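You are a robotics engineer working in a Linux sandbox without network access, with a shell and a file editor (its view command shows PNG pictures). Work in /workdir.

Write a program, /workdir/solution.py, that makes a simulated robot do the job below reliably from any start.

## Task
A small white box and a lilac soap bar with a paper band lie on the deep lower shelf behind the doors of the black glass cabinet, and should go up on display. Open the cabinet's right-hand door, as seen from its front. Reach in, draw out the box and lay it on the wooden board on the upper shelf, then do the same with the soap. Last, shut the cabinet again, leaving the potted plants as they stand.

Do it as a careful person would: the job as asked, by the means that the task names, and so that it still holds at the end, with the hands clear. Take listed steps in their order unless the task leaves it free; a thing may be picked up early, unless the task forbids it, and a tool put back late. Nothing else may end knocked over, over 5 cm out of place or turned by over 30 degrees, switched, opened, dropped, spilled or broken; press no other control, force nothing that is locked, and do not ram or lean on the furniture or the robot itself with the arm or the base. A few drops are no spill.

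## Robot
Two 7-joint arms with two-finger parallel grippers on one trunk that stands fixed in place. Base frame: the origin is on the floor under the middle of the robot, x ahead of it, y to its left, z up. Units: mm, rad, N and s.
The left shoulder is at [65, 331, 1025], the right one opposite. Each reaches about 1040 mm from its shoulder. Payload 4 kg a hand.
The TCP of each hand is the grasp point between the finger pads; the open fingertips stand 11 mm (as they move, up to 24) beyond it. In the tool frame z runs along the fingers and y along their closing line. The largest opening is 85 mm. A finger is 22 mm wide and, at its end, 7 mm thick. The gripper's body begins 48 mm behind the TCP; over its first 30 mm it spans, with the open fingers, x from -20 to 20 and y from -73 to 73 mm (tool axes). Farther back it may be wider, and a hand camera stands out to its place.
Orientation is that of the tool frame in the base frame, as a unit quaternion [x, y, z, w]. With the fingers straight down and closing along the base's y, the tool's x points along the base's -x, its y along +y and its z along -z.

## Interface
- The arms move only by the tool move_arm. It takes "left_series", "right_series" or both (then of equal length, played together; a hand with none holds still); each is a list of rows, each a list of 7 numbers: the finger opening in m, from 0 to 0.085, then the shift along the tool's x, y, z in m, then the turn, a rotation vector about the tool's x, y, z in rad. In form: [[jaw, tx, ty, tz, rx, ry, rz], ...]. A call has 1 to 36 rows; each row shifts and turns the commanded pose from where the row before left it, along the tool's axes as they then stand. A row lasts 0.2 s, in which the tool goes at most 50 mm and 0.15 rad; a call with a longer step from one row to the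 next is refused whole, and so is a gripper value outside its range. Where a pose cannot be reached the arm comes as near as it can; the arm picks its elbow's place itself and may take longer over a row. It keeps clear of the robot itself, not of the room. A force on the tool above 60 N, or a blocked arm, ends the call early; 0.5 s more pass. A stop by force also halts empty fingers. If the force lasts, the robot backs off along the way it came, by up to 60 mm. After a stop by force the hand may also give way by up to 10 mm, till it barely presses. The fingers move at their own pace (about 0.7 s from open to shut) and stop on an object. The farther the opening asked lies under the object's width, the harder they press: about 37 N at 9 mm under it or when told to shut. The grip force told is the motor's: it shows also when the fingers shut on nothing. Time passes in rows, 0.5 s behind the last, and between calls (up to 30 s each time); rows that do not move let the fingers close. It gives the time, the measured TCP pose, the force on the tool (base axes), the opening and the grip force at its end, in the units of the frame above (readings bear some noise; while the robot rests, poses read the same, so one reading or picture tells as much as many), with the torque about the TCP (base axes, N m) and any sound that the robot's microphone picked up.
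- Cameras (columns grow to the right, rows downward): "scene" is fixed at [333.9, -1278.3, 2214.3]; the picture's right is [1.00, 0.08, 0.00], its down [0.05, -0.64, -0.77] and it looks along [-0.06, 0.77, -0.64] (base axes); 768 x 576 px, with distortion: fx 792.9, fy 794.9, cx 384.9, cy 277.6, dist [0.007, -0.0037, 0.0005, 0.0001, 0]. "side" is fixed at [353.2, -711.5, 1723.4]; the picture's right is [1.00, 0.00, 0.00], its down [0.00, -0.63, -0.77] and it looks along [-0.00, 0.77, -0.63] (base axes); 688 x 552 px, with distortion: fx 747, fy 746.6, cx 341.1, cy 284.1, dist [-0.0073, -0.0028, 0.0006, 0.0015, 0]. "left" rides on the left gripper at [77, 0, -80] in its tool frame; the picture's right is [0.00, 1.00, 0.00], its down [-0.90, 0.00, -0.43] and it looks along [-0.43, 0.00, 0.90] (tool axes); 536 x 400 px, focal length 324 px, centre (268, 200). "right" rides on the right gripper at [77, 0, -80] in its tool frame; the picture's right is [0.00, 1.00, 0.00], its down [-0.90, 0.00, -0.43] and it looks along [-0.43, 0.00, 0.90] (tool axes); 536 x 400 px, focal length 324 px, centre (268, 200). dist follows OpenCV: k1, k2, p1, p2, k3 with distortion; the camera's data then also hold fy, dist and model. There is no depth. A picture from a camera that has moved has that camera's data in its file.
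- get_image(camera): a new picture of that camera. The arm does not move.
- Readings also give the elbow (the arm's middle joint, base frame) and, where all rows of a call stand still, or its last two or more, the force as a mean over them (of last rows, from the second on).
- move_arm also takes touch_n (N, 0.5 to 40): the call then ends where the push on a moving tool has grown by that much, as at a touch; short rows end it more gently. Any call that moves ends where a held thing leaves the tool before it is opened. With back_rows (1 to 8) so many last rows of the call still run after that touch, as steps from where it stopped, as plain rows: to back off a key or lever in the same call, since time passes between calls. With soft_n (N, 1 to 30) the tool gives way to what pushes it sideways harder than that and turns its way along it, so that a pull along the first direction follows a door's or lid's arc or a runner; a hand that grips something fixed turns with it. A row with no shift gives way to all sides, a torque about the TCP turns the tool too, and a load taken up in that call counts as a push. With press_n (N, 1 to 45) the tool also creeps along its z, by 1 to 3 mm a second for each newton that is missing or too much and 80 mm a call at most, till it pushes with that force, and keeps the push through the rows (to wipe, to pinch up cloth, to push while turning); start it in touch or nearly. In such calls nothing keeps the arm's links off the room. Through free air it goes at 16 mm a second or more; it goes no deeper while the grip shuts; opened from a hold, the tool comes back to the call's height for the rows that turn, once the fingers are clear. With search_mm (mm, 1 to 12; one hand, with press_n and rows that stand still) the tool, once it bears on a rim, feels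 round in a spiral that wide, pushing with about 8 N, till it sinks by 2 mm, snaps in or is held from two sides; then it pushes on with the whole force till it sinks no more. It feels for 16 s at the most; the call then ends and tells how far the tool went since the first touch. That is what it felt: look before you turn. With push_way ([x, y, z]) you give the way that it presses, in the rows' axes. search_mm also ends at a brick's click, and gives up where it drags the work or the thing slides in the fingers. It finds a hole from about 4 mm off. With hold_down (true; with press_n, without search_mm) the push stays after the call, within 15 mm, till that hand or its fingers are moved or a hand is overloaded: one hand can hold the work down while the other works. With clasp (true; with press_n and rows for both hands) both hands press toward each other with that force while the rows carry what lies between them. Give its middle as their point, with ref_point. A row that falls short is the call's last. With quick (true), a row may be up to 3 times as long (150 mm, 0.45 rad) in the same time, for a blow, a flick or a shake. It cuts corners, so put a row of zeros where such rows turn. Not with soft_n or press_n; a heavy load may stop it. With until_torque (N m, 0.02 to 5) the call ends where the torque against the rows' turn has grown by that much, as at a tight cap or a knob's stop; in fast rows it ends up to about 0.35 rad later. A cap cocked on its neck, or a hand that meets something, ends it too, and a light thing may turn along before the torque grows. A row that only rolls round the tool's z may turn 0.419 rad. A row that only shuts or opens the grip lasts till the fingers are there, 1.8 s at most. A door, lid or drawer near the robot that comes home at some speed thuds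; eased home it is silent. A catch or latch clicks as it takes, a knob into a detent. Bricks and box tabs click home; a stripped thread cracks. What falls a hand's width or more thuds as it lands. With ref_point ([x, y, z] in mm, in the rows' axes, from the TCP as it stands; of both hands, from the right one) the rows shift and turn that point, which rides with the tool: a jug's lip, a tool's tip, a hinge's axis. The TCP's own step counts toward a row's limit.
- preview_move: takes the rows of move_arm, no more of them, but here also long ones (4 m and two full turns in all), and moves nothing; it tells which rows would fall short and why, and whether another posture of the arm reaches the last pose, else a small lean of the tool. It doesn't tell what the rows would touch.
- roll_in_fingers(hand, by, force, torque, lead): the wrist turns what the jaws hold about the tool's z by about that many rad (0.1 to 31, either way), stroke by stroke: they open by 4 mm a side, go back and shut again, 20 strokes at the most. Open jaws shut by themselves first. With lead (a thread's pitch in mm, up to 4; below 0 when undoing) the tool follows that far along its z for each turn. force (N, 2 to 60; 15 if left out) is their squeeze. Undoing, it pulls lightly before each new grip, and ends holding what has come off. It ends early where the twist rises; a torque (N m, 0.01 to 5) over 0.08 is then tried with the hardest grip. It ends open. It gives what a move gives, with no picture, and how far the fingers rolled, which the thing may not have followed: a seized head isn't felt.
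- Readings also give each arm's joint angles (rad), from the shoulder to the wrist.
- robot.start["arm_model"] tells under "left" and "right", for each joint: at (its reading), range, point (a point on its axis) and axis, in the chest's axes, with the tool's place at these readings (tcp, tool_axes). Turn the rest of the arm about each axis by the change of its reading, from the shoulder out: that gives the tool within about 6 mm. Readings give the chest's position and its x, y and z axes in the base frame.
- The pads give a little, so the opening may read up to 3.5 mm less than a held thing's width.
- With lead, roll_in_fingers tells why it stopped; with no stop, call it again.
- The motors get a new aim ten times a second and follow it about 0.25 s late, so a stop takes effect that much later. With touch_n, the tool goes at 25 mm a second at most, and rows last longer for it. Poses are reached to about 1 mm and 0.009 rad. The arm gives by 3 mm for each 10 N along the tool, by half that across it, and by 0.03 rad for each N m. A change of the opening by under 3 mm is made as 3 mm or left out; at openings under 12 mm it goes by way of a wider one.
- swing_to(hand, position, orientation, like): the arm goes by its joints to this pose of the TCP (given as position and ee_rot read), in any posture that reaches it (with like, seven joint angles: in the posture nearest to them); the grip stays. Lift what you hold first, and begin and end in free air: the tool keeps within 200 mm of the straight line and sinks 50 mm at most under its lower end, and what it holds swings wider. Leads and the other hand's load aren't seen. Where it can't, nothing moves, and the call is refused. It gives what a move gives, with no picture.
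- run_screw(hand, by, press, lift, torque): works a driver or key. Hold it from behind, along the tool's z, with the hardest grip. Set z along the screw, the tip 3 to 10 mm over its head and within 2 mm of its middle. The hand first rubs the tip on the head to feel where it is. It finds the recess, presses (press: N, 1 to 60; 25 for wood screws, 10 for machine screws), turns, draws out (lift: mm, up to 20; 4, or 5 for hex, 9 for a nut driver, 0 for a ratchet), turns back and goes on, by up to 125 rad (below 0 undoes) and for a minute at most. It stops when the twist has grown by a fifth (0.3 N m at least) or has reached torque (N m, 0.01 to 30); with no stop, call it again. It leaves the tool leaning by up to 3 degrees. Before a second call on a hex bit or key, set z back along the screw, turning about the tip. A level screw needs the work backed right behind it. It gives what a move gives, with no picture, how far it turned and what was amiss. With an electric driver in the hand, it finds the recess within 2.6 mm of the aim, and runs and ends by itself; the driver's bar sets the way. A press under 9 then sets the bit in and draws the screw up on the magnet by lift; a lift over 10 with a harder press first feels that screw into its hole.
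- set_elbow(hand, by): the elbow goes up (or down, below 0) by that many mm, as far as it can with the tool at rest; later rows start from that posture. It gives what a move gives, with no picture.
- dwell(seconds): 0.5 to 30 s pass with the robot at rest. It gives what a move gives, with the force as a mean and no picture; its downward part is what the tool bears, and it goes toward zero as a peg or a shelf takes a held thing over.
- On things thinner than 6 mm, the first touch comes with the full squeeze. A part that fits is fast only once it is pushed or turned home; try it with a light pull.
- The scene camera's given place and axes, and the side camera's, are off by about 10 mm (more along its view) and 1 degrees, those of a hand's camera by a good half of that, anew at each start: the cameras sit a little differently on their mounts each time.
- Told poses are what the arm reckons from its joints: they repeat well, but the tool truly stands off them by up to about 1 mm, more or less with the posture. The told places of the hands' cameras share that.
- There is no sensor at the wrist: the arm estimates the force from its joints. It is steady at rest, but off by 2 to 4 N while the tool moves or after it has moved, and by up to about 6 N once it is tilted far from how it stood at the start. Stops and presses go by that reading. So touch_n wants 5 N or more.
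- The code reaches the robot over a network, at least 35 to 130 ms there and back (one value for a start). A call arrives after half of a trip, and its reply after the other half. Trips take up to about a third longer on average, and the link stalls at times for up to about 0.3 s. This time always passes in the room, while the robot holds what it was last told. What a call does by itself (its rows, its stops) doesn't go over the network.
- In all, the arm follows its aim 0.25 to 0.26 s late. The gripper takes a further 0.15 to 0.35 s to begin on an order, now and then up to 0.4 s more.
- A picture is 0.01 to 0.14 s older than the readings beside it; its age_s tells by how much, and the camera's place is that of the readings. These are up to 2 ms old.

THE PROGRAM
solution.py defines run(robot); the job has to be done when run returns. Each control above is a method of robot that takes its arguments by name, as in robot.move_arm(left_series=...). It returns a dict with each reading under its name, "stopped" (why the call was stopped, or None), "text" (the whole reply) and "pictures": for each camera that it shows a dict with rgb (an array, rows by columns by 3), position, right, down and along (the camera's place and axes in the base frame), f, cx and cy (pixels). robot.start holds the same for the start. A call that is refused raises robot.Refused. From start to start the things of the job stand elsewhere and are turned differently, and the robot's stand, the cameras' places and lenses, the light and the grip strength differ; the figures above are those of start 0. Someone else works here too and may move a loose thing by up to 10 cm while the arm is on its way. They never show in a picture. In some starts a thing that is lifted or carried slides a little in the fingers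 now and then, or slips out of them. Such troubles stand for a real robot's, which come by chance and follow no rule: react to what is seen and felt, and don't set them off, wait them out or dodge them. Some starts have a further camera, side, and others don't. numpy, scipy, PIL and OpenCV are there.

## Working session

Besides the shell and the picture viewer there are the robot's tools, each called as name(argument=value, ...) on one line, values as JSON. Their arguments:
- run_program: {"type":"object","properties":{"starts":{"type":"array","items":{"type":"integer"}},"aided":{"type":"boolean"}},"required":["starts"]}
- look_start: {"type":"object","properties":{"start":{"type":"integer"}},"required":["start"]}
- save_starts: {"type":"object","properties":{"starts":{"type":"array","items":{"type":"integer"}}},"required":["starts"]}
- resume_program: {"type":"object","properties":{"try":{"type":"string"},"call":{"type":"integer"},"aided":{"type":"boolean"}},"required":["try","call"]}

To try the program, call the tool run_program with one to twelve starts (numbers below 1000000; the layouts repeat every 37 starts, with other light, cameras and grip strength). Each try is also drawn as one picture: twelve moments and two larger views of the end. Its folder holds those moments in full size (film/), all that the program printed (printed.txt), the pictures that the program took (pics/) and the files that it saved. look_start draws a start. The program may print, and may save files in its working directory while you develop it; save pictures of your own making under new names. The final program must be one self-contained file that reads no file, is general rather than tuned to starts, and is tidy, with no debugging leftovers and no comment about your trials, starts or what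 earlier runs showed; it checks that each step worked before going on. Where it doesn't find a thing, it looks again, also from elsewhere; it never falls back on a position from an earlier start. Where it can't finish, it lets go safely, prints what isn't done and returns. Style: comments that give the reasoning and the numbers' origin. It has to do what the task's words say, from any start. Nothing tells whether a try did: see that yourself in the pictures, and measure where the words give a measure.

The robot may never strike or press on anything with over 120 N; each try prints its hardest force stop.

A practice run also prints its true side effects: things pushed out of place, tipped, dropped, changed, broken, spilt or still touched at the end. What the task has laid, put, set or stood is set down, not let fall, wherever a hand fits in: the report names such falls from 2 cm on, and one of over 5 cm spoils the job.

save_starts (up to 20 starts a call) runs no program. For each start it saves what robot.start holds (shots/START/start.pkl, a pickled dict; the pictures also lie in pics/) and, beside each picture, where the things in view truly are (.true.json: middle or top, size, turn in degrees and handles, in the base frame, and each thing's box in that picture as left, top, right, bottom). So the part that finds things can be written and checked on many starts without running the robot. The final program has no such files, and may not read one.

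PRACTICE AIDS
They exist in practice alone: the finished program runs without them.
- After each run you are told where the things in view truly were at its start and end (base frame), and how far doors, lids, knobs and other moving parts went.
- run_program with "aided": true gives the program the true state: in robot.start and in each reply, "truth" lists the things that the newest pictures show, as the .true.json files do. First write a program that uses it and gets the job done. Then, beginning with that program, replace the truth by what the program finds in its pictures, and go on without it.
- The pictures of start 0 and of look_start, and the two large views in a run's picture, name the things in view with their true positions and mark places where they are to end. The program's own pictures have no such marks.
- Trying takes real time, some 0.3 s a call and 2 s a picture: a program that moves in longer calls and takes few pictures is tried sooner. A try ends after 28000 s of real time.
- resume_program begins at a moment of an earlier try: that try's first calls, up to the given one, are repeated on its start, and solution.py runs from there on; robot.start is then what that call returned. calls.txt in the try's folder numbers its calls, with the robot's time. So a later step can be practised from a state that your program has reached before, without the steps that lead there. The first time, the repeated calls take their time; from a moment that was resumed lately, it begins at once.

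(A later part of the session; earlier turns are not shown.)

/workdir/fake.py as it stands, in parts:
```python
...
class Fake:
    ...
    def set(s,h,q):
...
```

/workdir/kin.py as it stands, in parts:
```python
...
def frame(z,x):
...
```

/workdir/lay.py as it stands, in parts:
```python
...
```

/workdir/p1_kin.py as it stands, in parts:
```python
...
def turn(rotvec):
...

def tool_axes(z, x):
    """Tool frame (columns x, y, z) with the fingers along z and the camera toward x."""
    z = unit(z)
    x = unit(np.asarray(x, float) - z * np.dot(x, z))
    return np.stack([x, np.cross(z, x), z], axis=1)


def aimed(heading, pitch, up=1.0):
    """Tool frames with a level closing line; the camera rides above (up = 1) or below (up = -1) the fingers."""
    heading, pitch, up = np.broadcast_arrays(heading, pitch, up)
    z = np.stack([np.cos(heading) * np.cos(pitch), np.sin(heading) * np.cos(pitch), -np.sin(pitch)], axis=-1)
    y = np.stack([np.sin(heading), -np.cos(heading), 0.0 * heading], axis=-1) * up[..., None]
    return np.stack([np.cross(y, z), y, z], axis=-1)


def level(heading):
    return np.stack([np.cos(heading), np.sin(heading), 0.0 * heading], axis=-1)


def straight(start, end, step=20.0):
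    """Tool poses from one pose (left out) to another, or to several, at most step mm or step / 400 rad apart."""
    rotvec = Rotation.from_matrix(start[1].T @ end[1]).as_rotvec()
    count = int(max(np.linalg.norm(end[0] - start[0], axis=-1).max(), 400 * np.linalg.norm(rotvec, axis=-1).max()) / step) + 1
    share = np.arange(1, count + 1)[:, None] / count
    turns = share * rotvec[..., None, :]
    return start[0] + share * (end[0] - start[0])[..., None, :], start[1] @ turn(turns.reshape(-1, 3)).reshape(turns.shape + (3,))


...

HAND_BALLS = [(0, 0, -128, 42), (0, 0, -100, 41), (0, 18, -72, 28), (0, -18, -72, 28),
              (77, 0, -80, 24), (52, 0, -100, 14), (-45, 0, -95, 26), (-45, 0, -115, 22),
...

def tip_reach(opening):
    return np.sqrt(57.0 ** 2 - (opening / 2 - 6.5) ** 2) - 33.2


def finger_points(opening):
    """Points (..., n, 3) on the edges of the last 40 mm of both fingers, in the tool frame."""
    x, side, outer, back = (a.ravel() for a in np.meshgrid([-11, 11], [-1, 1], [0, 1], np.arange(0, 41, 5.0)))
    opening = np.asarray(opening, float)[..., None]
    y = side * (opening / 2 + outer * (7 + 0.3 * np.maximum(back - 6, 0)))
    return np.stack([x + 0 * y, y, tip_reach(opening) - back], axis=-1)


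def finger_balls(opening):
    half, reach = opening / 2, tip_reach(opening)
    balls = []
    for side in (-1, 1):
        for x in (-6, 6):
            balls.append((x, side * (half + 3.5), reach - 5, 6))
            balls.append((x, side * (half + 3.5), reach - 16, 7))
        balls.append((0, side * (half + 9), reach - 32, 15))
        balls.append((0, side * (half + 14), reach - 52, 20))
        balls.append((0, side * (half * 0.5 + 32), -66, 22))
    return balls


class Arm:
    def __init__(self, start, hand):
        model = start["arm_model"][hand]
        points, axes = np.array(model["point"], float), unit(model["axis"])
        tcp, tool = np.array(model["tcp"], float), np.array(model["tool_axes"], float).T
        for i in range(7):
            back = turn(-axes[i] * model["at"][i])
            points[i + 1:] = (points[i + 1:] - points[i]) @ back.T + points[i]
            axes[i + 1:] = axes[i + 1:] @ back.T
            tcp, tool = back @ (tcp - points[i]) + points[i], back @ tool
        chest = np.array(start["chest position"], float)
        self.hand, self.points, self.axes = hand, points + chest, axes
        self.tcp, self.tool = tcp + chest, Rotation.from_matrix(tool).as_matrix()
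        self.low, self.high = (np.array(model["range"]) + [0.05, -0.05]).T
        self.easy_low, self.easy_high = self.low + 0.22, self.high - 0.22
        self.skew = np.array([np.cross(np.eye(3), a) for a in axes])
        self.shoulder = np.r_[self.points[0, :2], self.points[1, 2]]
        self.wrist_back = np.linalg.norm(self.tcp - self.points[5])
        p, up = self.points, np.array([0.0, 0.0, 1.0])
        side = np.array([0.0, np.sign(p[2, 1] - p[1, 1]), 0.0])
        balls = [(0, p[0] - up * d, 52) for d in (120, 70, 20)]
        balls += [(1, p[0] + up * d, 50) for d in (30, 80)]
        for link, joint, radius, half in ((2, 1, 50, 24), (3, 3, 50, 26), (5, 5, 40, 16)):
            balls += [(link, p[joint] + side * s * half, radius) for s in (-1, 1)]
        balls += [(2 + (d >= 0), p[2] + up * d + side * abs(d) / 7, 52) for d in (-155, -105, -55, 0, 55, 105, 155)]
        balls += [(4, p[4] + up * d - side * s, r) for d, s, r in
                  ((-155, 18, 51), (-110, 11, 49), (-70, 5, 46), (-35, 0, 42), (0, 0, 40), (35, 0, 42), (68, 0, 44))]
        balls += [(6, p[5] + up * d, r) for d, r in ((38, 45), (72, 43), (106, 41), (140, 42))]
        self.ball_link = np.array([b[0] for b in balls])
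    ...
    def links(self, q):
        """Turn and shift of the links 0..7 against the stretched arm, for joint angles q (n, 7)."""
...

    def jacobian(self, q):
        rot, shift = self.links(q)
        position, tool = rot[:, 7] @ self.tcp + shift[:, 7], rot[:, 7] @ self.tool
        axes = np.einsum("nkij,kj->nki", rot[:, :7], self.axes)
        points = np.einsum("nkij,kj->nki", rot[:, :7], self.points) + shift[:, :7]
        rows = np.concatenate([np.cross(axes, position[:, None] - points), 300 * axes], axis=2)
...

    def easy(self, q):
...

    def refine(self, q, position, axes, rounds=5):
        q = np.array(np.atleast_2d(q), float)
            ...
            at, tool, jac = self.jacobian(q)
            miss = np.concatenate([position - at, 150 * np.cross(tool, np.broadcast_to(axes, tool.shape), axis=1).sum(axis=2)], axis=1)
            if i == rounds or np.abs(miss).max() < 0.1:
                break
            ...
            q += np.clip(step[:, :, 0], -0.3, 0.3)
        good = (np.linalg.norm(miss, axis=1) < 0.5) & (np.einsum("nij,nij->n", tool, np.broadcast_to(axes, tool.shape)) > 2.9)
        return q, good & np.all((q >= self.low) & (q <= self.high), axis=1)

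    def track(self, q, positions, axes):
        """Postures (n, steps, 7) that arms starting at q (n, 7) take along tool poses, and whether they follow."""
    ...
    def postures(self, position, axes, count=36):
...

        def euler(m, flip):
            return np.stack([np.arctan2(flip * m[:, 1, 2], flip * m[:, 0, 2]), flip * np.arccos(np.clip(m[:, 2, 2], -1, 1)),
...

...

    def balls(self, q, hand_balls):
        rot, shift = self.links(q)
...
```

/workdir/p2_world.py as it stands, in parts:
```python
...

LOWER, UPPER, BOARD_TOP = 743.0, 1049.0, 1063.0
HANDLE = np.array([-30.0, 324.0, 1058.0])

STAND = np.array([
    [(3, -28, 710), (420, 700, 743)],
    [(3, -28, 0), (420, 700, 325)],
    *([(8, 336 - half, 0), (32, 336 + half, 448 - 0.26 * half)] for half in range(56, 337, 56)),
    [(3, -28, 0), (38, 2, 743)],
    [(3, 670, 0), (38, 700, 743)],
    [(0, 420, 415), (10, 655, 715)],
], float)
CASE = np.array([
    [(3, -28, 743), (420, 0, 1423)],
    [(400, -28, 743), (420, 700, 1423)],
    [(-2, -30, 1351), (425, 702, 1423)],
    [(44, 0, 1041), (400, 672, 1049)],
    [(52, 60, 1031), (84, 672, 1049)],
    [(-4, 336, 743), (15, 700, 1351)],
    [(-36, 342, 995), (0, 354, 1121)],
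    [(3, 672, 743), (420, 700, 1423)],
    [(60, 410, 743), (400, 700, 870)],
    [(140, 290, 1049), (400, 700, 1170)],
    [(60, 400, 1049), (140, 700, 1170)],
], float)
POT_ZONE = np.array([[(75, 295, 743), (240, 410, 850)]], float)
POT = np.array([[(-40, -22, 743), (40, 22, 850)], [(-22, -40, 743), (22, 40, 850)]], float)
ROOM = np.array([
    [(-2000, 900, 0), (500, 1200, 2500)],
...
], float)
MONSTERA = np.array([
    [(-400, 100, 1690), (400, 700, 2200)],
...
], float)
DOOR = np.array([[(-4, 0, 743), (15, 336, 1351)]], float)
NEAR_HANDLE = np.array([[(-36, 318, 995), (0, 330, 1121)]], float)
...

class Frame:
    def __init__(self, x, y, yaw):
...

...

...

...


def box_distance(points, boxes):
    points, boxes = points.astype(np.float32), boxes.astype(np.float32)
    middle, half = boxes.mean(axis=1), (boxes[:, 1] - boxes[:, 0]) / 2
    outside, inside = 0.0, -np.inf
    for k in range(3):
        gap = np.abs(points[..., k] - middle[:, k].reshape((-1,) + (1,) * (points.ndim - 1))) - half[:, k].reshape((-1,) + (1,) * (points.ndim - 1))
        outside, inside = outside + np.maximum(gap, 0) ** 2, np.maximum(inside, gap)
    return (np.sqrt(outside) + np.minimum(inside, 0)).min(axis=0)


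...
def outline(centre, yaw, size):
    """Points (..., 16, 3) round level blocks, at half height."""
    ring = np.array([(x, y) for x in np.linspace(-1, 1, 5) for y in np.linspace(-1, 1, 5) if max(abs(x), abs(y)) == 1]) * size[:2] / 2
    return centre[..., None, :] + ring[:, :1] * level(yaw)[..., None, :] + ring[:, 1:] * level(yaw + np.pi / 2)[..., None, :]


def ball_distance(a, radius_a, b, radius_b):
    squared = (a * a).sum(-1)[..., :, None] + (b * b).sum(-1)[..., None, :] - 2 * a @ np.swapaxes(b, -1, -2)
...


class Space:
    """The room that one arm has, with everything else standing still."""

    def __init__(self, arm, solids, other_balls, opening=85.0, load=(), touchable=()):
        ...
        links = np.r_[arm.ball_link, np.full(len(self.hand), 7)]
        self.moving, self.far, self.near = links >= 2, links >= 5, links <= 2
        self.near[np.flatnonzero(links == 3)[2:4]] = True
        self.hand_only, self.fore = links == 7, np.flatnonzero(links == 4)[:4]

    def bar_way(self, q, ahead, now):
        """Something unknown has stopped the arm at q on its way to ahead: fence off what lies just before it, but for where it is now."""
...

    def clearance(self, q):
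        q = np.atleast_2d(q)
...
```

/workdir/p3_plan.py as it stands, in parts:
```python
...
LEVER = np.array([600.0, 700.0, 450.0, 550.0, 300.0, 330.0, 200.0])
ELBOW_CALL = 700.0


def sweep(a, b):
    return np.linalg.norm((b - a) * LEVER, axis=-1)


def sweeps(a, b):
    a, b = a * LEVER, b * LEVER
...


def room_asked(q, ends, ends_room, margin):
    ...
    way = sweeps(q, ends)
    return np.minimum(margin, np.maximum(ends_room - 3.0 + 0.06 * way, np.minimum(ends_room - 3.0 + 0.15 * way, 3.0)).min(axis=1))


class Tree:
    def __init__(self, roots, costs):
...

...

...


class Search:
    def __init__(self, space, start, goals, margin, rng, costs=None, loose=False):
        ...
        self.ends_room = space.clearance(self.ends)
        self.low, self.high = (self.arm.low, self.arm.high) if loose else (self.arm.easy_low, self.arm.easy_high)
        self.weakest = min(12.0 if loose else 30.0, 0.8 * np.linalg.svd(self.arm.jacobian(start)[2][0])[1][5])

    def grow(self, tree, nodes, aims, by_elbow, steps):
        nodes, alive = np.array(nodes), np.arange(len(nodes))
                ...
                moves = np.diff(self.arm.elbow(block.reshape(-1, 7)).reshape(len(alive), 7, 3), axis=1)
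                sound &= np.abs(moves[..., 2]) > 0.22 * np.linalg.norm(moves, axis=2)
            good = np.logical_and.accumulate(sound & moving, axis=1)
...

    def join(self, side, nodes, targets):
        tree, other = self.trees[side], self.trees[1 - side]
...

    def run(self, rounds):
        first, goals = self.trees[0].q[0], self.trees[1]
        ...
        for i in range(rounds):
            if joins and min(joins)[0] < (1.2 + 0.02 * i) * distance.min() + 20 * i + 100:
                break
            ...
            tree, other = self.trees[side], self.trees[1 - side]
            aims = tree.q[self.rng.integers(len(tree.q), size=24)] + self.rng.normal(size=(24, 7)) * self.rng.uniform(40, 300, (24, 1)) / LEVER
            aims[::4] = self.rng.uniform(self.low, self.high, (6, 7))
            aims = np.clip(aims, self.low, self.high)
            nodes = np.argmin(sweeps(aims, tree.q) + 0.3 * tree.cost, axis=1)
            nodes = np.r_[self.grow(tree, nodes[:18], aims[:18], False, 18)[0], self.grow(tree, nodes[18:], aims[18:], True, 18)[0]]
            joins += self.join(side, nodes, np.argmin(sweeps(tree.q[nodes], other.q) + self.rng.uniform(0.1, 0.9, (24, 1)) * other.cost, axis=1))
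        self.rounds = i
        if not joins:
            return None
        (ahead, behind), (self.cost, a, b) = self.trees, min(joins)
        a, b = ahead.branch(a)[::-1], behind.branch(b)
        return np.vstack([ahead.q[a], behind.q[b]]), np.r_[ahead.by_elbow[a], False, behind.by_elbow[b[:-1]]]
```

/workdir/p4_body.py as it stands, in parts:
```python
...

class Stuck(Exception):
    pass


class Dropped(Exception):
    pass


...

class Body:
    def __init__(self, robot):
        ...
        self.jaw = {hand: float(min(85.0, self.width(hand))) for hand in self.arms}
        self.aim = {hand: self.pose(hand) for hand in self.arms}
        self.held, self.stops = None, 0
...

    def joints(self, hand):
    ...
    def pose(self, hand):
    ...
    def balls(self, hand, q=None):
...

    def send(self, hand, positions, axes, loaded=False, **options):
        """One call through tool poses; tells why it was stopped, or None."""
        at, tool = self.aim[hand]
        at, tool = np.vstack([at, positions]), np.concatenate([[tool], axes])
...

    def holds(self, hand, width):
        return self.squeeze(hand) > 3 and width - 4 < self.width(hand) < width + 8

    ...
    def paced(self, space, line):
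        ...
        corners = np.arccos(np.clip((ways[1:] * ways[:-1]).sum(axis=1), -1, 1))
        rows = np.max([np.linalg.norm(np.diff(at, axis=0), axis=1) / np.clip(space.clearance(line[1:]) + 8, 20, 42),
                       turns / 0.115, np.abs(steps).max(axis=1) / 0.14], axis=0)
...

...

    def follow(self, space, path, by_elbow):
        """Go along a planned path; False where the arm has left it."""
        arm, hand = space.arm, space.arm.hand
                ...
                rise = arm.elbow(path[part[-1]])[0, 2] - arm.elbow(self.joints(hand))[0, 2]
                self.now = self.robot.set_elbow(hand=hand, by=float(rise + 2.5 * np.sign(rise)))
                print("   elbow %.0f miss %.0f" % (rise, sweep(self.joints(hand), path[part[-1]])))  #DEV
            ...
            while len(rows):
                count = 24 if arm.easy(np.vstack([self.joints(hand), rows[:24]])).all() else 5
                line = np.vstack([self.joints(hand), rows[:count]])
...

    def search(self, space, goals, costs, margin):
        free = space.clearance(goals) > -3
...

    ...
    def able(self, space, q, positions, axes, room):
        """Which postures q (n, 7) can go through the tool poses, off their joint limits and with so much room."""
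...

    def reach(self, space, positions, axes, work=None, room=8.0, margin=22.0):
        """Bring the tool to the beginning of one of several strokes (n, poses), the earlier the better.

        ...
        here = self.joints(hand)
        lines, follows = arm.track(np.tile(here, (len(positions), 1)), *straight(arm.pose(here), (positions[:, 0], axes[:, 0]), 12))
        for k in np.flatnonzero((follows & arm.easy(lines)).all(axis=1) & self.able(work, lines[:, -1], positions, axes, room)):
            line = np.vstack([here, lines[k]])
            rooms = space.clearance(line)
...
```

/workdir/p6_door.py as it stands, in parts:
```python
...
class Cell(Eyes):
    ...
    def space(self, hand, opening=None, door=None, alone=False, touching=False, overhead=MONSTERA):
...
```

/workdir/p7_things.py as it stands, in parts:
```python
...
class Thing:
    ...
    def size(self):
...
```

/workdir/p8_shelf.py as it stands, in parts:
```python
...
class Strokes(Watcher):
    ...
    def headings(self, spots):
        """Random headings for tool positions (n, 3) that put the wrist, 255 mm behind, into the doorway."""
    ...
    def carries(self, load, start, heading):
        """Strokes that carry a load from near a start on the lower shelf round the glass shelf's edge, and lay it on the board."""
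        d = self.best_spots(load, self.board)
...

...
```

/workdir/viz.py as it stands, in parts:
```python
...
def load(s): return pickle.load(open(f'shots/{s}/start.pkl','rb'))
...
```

```bash
cd /workdir; cat > build.py <<'E'
"""Joins the modules into final.py, without the lines marked #DEV."""
import re,glob
out=open('head.txt').read()
for f in sorted(glob.glob('p[1-8]_*.py')):
    lines=[l for l in open(f).read().split('\n') if not l.endswith('#DEV') and not re.match(r'(from|import) ',l)]
    out+='\n\n'+'\n'.join(lines).strip('\n')+'\n'
out=re.sub(r'\n{4,}','\n\n\n',out);out=re.sub(r'\n\n\n(    +\S)',r'\n\n\1',out)
open('final.py','w').write(out);print(out.count('\n'),'lines')
E
printf '"""x"""\n' > head.txt; python build.py; python -m black --version; python -m pyflakes --version; awk 'length>120' final.py | wc -l; awk 'length>132' final.py | wc -l;  awk 'length>140' final.py | wc -l
python - <<'E'
import re,collections
s=open('/workdir/final.py').read();c=collections.Counter(re.findall(r'[A-Za-z_]\w*',s))
names=set(re.findall(r'def (\w+)',s))|set(re.findall(r'self\.(\w+)',s))|set(re.findall(r'\b[A-Z_]{3,}\b',s))
print([n for n in names if c[n]==1])
E
grep -n "rounds\b" fake.py t_*.py tmp/*.py | head; sed -n 1,52p fake.py | cut -c1-200
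```

```text
1822 lines
94
47
25
['BORDER_REPLICATE', 'hand_only', 'INTER_LINEAR']
t_plan.py:21:        print(s,h,len(G),'t %.1f'%(time.time()-t),'rounds',S.rounds,'n',len(q),'cost %d'%S.cost,'direct %d'%sweep(G,Q[h]).min(),'elbows',(np.diff(e.astype(int))>0).sum(),'start room %d'%sp.clearance(Q[h])[0])
"""Kinematic stand-in for the robot: pinv tracking, no physics."""
import viz,json
from p3_plan import *
class Fake:
    class Refused(Exception): pass
    def __init__(s,k):
        s.k=k;s.start=viz.load(k);s.start['truth']=viz.truth(k);s.now=dict(s.start);s.arms={h:Arm(s.start,h) for h in ('left','right')};s.trace=[];s.calls=0
        for h in s.arms: s.set(h,np.array(s.start[h+'_joint angles']))
        s.start=dict(s.now)
    def set(s,h,q):
        p,R=s.arms[h].pose(q);s.now[h+'_joint angles']=q;s.now[h+'_position']=p;s.now[h+'_ee_rot']=Rotation.from_matrix(R).as_quat()
        s.trace.append((h,q))
    def move_arm(s,left_series=None,right_series=None,**k):
        h='left' if left_series else 'right';rows=np.array(left_series or right_series);a=s.arms[h];q=np.array(s.now[h+'_joint angles']);p,R=a.pose(q)
        assert len(rows)<=36 and np.linalg.norm(rows[:,1:4],axis=1).max()<=.05 and np.linalg.norm(rows[:,4:],axis=1).max()<=.15,rows
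        for r in rows:
            d=R@r[1:4]*500
            for i in range(2):
                p=p+d;R=R@turn(r[4:]/2);q=a.refine(q,p,R)[0][0]
            s.set(h,q)
        s.now[h+'_width']=rows[-1,0]*1000;s.now['t']+=.2*len(rows)+.6;s.calls+=1
        return dict(s.now)
    def set_elbow(s,hand,by):
        a=s.arms[hand];q=np.array(s.now[hand+'_joint angles']);p,R=a.pose(q);z=a.elbow(q)[0,2]+by
        for i in range(400):
            if abs(a.elbow(q)[0,2]-z)<5: break
            n=np.linalg.svd(a.jacobian(q)[2][0])[2][6]
            n*=np.sign((a.elbow(q+n*.001)-a.elbow(q))[0,2]*by)
            q2,ok=a.refine(q+n*.02,p,R)
            if not ok[0] or (a.elbow(q2)-a.elbow(q))[0,2]*by<=0: break
            q=q2[0];s.set(hand,q)
        s.now['t']+=1+i*.04;s.calls+=1
        return dict(s.now)
    def preview_move(s,**k): return {}
    def get_image(s,camera): return dict(s.now)
    def dwell(s,seconds): return dict(s.now)

import lay,time,os
from p8_shelf import *
from dev import true_cab
class FakeJob(Job):
    """things follow the plan ideally"""
    def __init__(s,robot):
        super().__init__(robot);s.true={};s.kinds='';s.plan_time=0;s.pending=None;s.floor=[];s.wanted=None;s.looks=0;s.moved=set();s.rng=np.random.default_rng(int(os.environ.get("SEED",1))*100+robot.k
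        for n,x in lay.layout(robot.k)[1].items(): s.true[n]=[np.array([x[0],x[1],1056. if n=='board' else 756.]),x[2]]
    def locate(s): s.cabinet=true_cab(s.robot.start['truth'])
    def view(s,*a): pass
    def place_cabinet(s,*a,**k): pass
    def sight_door(s): return True
    def look(s,hand):
        upper=s.pose(hand)[0][2]>UPPER;s.looks+=1
        from t_moved import POTS,displaced
python3.13: No module named black
python3.13: No module named pyflakes
```

```bash
cd /workdir; mkdir -p old/ctx5b; cp p?_*.py old/ctx5b/; cat > tmp/ed.py <<'E'
import textwrap
W=128
class F:
    def __init__(s,name): s.name='/workdir/'+name;s.t=open(s.name).read()
    def find(s,a):
        assert s.t.count(a)==1,(s.name,a,s.t.count(a));i=s.t.index(a);b=s.t.rfind('\n',0,i)+1;line=s.t[b:s.t.index('\n',i)]
        return b,line,line[:len(line)-len(line.lstrip())]
    def note(s,a,text):
        b,line,ind=s.find(a)
        s.t=s.t[:b]+''.join(textwrap.fill(p,W-8,initial_indent=ind+'# ',subsequent_indent=ind+'# ')+'\n' for p in text.split('\n'))+s.t[b:]
    def doc(s,a,text):
        b,line,ind=s.find(a);e=b+len(line)+1;ind+='    '
        if s.t[e:].lstrip().startswith('"""'): s.t=s.t[:e]+s.t[s.t.index('"""\n',e+len(ind)+3)+4:].lstrip('\n')
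        d='\n\n'.join(textwrap.fill(p,W-5,initial_indent=ind,subsequent_indent=ind) for p in ('"""'+text+'"""').split('\n'))
        s.t=s.t[:e]+d+'\n'+'\n'*line.lstrip().startswith('class')+s.t[e:]
    def sub(s,a,b): assert s.t.count(a)==1,(s.name,a,s.t.count(a));s.t=s.t.replace(a,b)
    def head(s,title): 
        i=max(s.t.rfind('\nfrom '),s.t.rfind('\nimport '),0);i=s.t.index('\n',i+1)+1
        s.t=s.t[:i]+'\n# '+('---- '+title+' ').ljust(W-10,'-')+'\n'+s.t[i:]
    def save(s):
        open(s.name,'w').write(s.t)
        for i,l in enumerate(s.t.split('\n')):
            if len(l)>W and not l.endswith('#DEV'): print(s.name[9:],i+1,len(l),l.strip()[:60])
E
cat > head.txt <<'E'
"""Put the box and the soap on display in the glass cabinet.

The right hand opens the right-hand door by its handle. The hand that reaches the shelves better then draws out the box and
lays it on the board, and after it the soap. Last, the right hand shuts the door.

The doorway is only 336 mm wide and the shelves are 300 mm apart, so the hand has to go in nearly level, and a thing that
lies askew can't be gripped as it lies: it is first slid round with the fingertips. Arm and hand are checked against a
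model of the cabinet before each move, as the robot doesn't keep clear of the room by itself.

The program knows the shapes of the furniture and of the things. Where they stand is taken from pictures every time: once
more just before each touch, and again after it. Lengths are in mm and angles in rad.
"""
from collections import namedtuple

import cv2
import numpy as np
from scipy.spatial.transform import Rotation
E
cat > tmp/e1.py <<'E'
from ed import *
f=F('p1_kin.py');f.head('Geometry and the arm')
i=f.t.index('def tool_axes');j=f.t.index('def aimed(')
f.doc('def level(heading)','Level unit vectors with these headings.')
f.sub('''    count = int(max(np.linalg.norm(end[0] - start[0], axis=-1).max(), 400 * np.linalg.norm(rotvec, axis=-1).max()) / step) + 1
''','''    length = max(np.linalg.norm(end[0] - start[0], axis=-1).max(), 400 * np.linalg.norm(rotvec, axis=-1).max())
    count = int(length / step) + 1
''')
f.sub('''    return start[0] + share * (end[0] - start[0])[..., None, :], start[1] @ turn(turns.reshape(-1, 3)).reshape(turns.shape + (3,))
''','''    axes = start[1] @ turn(turns.reshape(-1, 3)).reshape(turns.shape + (3,))
    return start[0] + share * (end[0] - start[0])[..., None, :], axes
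''')
f.note('HAND_BALLS = [','Balls (x, y, z, radius) in the tool frame that cover the gripper\'s body, the camera at its given place and the fittings behind it, and the wrist up to its middle. They are sized on pictures of the robot.')
f.doc('def tip_reach(','How far the fingertips stand beyond the TCP. They swing on links 57 mm long, from 11 mm (open) to 24 mm (shut).')
f.note('    x, side, outer, back =','A finger is 22 mm wide, 7 mm thick at its end and thicker farther back.')
f.doc('def finger_balls(','Balls that cover the fingers and their links, seven on each side.')
f.doc('class Arm:','The kinematics of one arm, for many postures at a time, and balls that cover its links.')
f.note('        for i in range(7):\n            back','Undo the start\'s joint angles: the arm then stands straight up, where its links are easy to describe.')
f.note('        self.low, self.high = ','Close to a joint\'s limit the robot shifts its elbow by itself; "easy" postures stay 0.27 rad off the limits, where it follows a path as computed here.')
f.note('        balls = [(0, p[0] - up * d','(link, centre, radius) from the shoulder out, sized on pictures of the robot; the long links bulge to one side.')
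f.doc('    def jacobian(','Tool position, tool axes and their change with the joints. A rad of the tool counts as 300 mm.')
f.doc('    def refine(','The postures nearest to q for tool poses (damped least squares, as the robot moves), and which reach them.')
f.sub('''            miss = np.concatenate([position - at, 150 * np.cross(tool, np.broadcast_to(axes, tool.shape), axis=1).sum(axis=2)], axis=1)
''','''            wanted = np.broadcast_to(axes, tool.shape)
            miss = np.concatenate([position - at, 150 * np.cross(tool, wanted, axis=1).sum(axis=2)], axis=1)
''')
f.sub('tool, np.broadcast_to(axes, tool.shape)) > 2.9','tool, wanted) > 2.9')
f.note('        def euler(m, flip)','Shoulder and wrist are ball joints; each reaches a turn in two ways.')
f.doc('    def balls(self, q, hand_balls)','Centres (n, balls, 3) and radii of the balls on arm and hand.')
f.save()

f=F('p2_world.py');f.head('The furniture, and the room that it leaves')
f.note('LOWER, UPPER, BOARD_TOP = ','The cabinet\'s frame has its origin on the floor under the right door\'s pivot, u into the cabinet, v to the left and z up. The furniture\'s dimensions are measured on pictures of it. Solids are boxes (low corner, high corner).\nThese are the tops of the two shelves and of the board, and the middle of the handle\'s bar.')
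f.t=f.t.replace('\nSTAND = np.array','\nSTAND = np.array')
def tag(pairs):
    for a,c in pairs: f.sub(a+'\n',a+'  # '+c+'\n')
tag([('(420, 700, 743)],','lower shelf'),('(420, 700, 325)],','bottom tray'),('range(56, 337, 56)),','the bent rod before the tray'),('(38, 2, 743)],','legs'),('(10, 655, 715)],','price sign'),
('(420, 0, 1423)],','right wall'),('[(400, -28, 743), (420, 700, 1423)],','back wall'),('(425, 702, 1423)],','roof'),('(400, 672, 1049)],','glass shelf'),('(84, 672, 1049)],','the lamp under it'),
('(15, 700, 1351)],','left door'),('(0, 354, 1121)],','its handle'),('[(3, 672, 743), (420, 700, 1423)],','left wall'),('(400, 700, 870)],','plants behind the left door, below'),('[(140, 290, 1049), (400, 700, 1170)],','plants on the glass shelf')])
f.note('POT_ZONE = ','One plant stands right beside the doorway on the lower shelf. Till it is seen, the whole strip where it may stand is barred; after that only the plant itself, whose leaves span 80 mm.')
f.note('ROOM = np.array','The walls, the table, the chair and the other furniture round the cabinet.')
f.note('MONSTERA = ','The big plant on the roof: its crown, the leaves that hang out over the doors, and its pot.')
f.note('DOOR = np.array','The right door and its handle, in the door\'s own frame, which is the cabinet\'s turned about the pivot.')
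f.note('TRUNK = ','The robot\'s own stand, column and head, in the base frame.')
f.doc('class Frame:','A frame on the floor, turned by yaw against the base frame.')
f.doc('def box_distance(','Distance of points (..., 3) from the nearest of the boxes, below zero inside.')
f.sub('''        gap = np.abs(points[..., k] - middle[:, k].reshape((-1,) + (1,) * (points.ndim - 1))) - half[:, k].reshape((-1,) + (1,) * (points.ndim - 1))
''','''        gap = np.abs(points[..., k] - middle[:, k].reshape(shape)) - half[:, k].reshape(shape)
''')
f.sub('outside, inside = 0.0, -np.inf','outside, inside, shape = 0.0, -np.inf, (-1,) + (1,) * (points.ndim - 1)')
f.sub('''    ring = np.array([(x, y) for x in np.linspace(-1, 1, 5) for y in np.linspace(-1, 1, 5) if max(abs(x), abs(y)) == 1]) * size[:2] / 2
    return centre[..., None, :] + ring[:, :1] * level(yaw)[..., None, :] + ring[:, 1:] * level(yaw + np.pi / 2)[..., None, :]
''','''    ring = np.array([(x, y) for x in range(-2, 3) for y in range(-2, 3) if 2 in (abs(x), abs(y))]) * size[:2] / 4
    return centre[..., None, :] + ring[:, :1] * level(yaw)[..., None, :] + ring[:, 1:] * level(yaw + np.pi / 2)[..., None, :]
''')
f.doc('def ball_distance(','The least gap between two sets of balls.')
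f.doc('class Space:','The room that one arm has, with everything else standing still.\nSolids are (frame, boxes). Those given as touchable count for all but the fingers and their load.')
f.sub('''        self.hand_only, self.fore = links == 7, np.flatnonzero(links == 4)[:4]
''','')
f.note('        self.moving, self.far, self.near =','Wrist and hand ("far") can meet the same arm\'s shoulder and upper arm ("near").')
f.doc('    def bar_way(','Something unknown has stopped the arm at q on its way to ahead: fence off what lies just before it there.')
f.doc('    def clearance(self, q)','The least gap between the arm and anything else, for postures (..., 7).')
f.save()

f=F('p3_plan.py');f.head('Paths through free air')
f.note('ELBOW_CALL = ','What an extra call of set_elbow costs, as mm of way: it takes some seconds.')
f.doc('def sweep(a, b)','The way between postures, in mm.')
f.doc('def sweeps(a, b)','The ways from each of the postures a to each of b.')
f.sub('''    return np.minimum(margin, np.maximum(ends_room - 3.0 + 0.06 * way, np.minimum(ends_room - 3.0 + 0.15 * way, 3.0)).min(axis=1))
''','''    least = ends_room - 3.0
    return np.minimum(margin, np.maximum(least + 0.06 * way, np.minimum(least + 0.15 * way, 3.0)).min(axis=1))
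''')
f.doc('class Tree:','Postures, each reached from its parent by moving the tool or by moving the elbow alone.')
f.doc('class Search:','Two random trees that grow toward each other, from the start and from the goals.\nRows only command the tool, and the arm answers with the least motion of its joints; set_elbow does the rest. So a branch is made of just these two kinds of step, and the robot\'s elbow then goes where it was checked.')
f.note('        self.weakest = ','Near a singular posture the arm whips round, so the Jacobian\'s weakest direction has to stay above 30 mm a rad.')
f.doc('    def grow(self','Grow branches from nodes toward aims, in steps of 26 mm: under the margin, so that nothing is stepped over.\nGives their last nodes, and which of them have come as near as this kind of step can bring them.')
f.note('                sound &= np.abs(moves','set_elbow is told a height, so the elbow has to rise or sink as it swings.')
f.doc('    def join(self','Head for the other tree\'s targets by tool, elbow and tool again. Gives (cost, node, node) for each meeting.')
f.doc('    def run(self, rounds)','The cheapest path found, as postures and whether each is reached by the elbow; or None.')
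f.note('            if joins and min(joins)','The longer the search, the longer a detour is put up with.')
f.sub('''            aims = tree.q[self.rng.integers(len(tree.q), size=24)] + self.rng.normal(size=(24, 7)) * self.rng.uniform(40, 300, (24, 1)) / LEVER
''','''            scatter = self.rng.normal(size=(24, 7)) * self.rng.uniform(40, 300, (24, 1)) / LEVER
            aims = tree.q[self.rng.integers(len(tree.q), size=24)] + scatter
''')
f.sub('''            nodes = np.r_[self.grow(tree, nodes[:18], aims[:18], False, 18)[0], self.grow(tree, nodes[18:], aims[18:], True, 18)[0]]
            joins += self.join(side, nodes, np.argmin(sweeps(tree.q[nodes], other.q) + self.rng.uniform(0.1, 0.9, (24, 1)) * other.cost, axis=1))
        self.rounds = i
''','''            nodes = np.r_[self.grow(tree, nodes[:18], aims[:18], False, 18)[0],
                          self.grow(tree, nodes[18:], aims[18:], True, 18)[0]]
            ways = sweeps(tree.q[nodes], other.q) + self.rng.uniform(0.1, 0.9, (24, 1)) * other.cost
            joins += self.join(side, nodes, np.argmin(ways, axis=1))
        self.rounds = i  #DEV
''')
f.sub('''(self.cost, a, b) = self.trees, min(joins)
''','''(_, a, b) = self.trees, min(joins)
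        self.cost = _  #DEV
''')
f.save()

f=F('p4_body.py');f.head('Moving the robot')
f.sub('class Stuck(Exception):\n    pass','class Stuck(Exception):\n    """A step can\'t be done."""')
f.sub('class Dropped(Exception):\n    pass','class Dropped(Exception):\n    """The held thing has left the fingers."""')
f.doc('class Body:','The robot\'s newest readings, and moves that are checked as they go.')
f.note('        self.aim = {hand','Rows add to the commanded pose, not to the measured one, so that is kept as the aim.')
f.doc('    def send(self','One call through tool poses; tells why it was stopped, or None.\nA loaded tool is meant to give way; any other that ends off its aim has fallen short, and the aim is set to it.')
f.doc('    def holds(self','Fingers that have lost a thing go slack or shut. The pads give by up to 3.5 mm; a skew thing reads wider.')
f.note('        rows = np.max([np.linalg','A row may go 50 mm and 0.15 rad; about 0.8 of that at the most leaves some slack. The arm lags its aim and so cuts corners, by less where rows are short.')
f.sub('''    def follow(self, space, path, by_elbow):
        """Go along a planned path; False where the arm has left it."""''','''    def follow(self, space, path, by_elbow):
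        """Go along a planned path; False where the arm has left it by 60 mm of joint way, or was stopped."""''')
f.note('                self.now = self.robot.set_elbow','set_elbow ends within 5 mm of the height asked; half of that is added.')
f.note('                count = 24 if','Near a joint\'s limit the elbow may stray, so it is checked more often there.')
f.doc('    def search(self, space','A path to one of the goals. Where none has the whole margin, a longer search settles for less.')
f.sub('''        for k in np.flatnonzero((follows & arm.easy(lines)).all(axis=1) & self.able(work, lines[:, -1], positions, axes, room)):
''','''        direct = (follows & arm.easy(lines)).all(axis=1) & self.able(work, lines[:, -1], positions, axes, room)
        for k in np.flatnonzero(direct):
''')
f.sub('''        lines, follows = arm.track(np.tile(here, (len(positions), 1)), *straight(arm.pose(here), (positions[:, 0], axes[:, 0]), 12))
''','''        ways_in = straight(arm.pose(here), (positions[:, 0], axes[:, 0]), 12)
        lines, follows = arm.track(np.tile(here, (len(positions), 1)), *ways_in)
''')
f.doc('    def reach(self','Bring the tool to the beginning of one of several strokes (n, poses), the earlier in the list the better.\nThe stroke itself has to leave so much room in the work space. Gives its number, or None. A straight line is taken where it will do.')
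f.save()
E
cd tmp; python e1.py; cd ..; grep -n "def tool_axes" p1_kin.py; grep -c "tool_axes(" p?_*.py; sed -n '/^STAND/,/^class Frame/p' p2_world.py | tail -32
```

```text
21:def tool_axes(z, x):
p1_kin.py:2
p2_world.py:0
p3_plan.py:0
p4_body.py:0
p5_sight.py:0
p6_door.py:0
p7_things.py:0
p8_shelf.py:0
# One plant stands right beside the doorway on the lower shelf. Till it is seen, the whole strip where it may stand is
# barred; after that only the plant itself, whose leaves span 80 mm.
POT_ZONE = np.array([[(75, 295, 743), (240, 410, 850)]], float)
POT = np.array([[(-40, -22, 743), (40, 22, 850)], [(-22, -40, 743), (22, 40, 850)]], float)
# The walls, the table, the chair and the other furniture round the cabinet.
ROOM = np.array([
    [(-2000, 900, 0), (500, 1200, 2500)],
    [(10, 785, 0), (500, 1200, 2500)],
    [(-2000, 500, 0), (-790, 1000, 1100)],
    [(-260, -520, 0), (130, -140, 830)],
    [(-620, 700, 1560), (-360, 1000, 2500)],
    [(-2000, -900, 0), (-980, 500, 2500)],
], float)
# The big plant on the roof: its crown, the leaves that hang out over the doors, and its pot.
MONSTERA = np.array([
    [(-400, 100, 1690), (400, 700, 2200)],
    [(-170, 210, 1490), (60, 390, 1690)],
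    [(0, 100, 1423), (400, 560, 1690)],
], float)
# The right door and its handle, in the door's own frame, which is the cabinet's turned about the pivot.
DOOR = np.array([[(-4, 0, 743), (15, 336, 1351)]], float)
NEAR_HANDLE = np.array([[(-36, 318, 995), (0, 330, 1121)]], float)
# The robot's own stand, column and head, in the base frame.
TRUNK = np.array([
    [(-92, -452, 685), (172, 452, 741)],
    [(-100, -100, 0), (100, 100, 700)],
    [(-85, -35, 740), (-15, 35, 1500)],
    [(-100, -110, 1460), (75, 110, 1640)],
], float)


class Frame:
```

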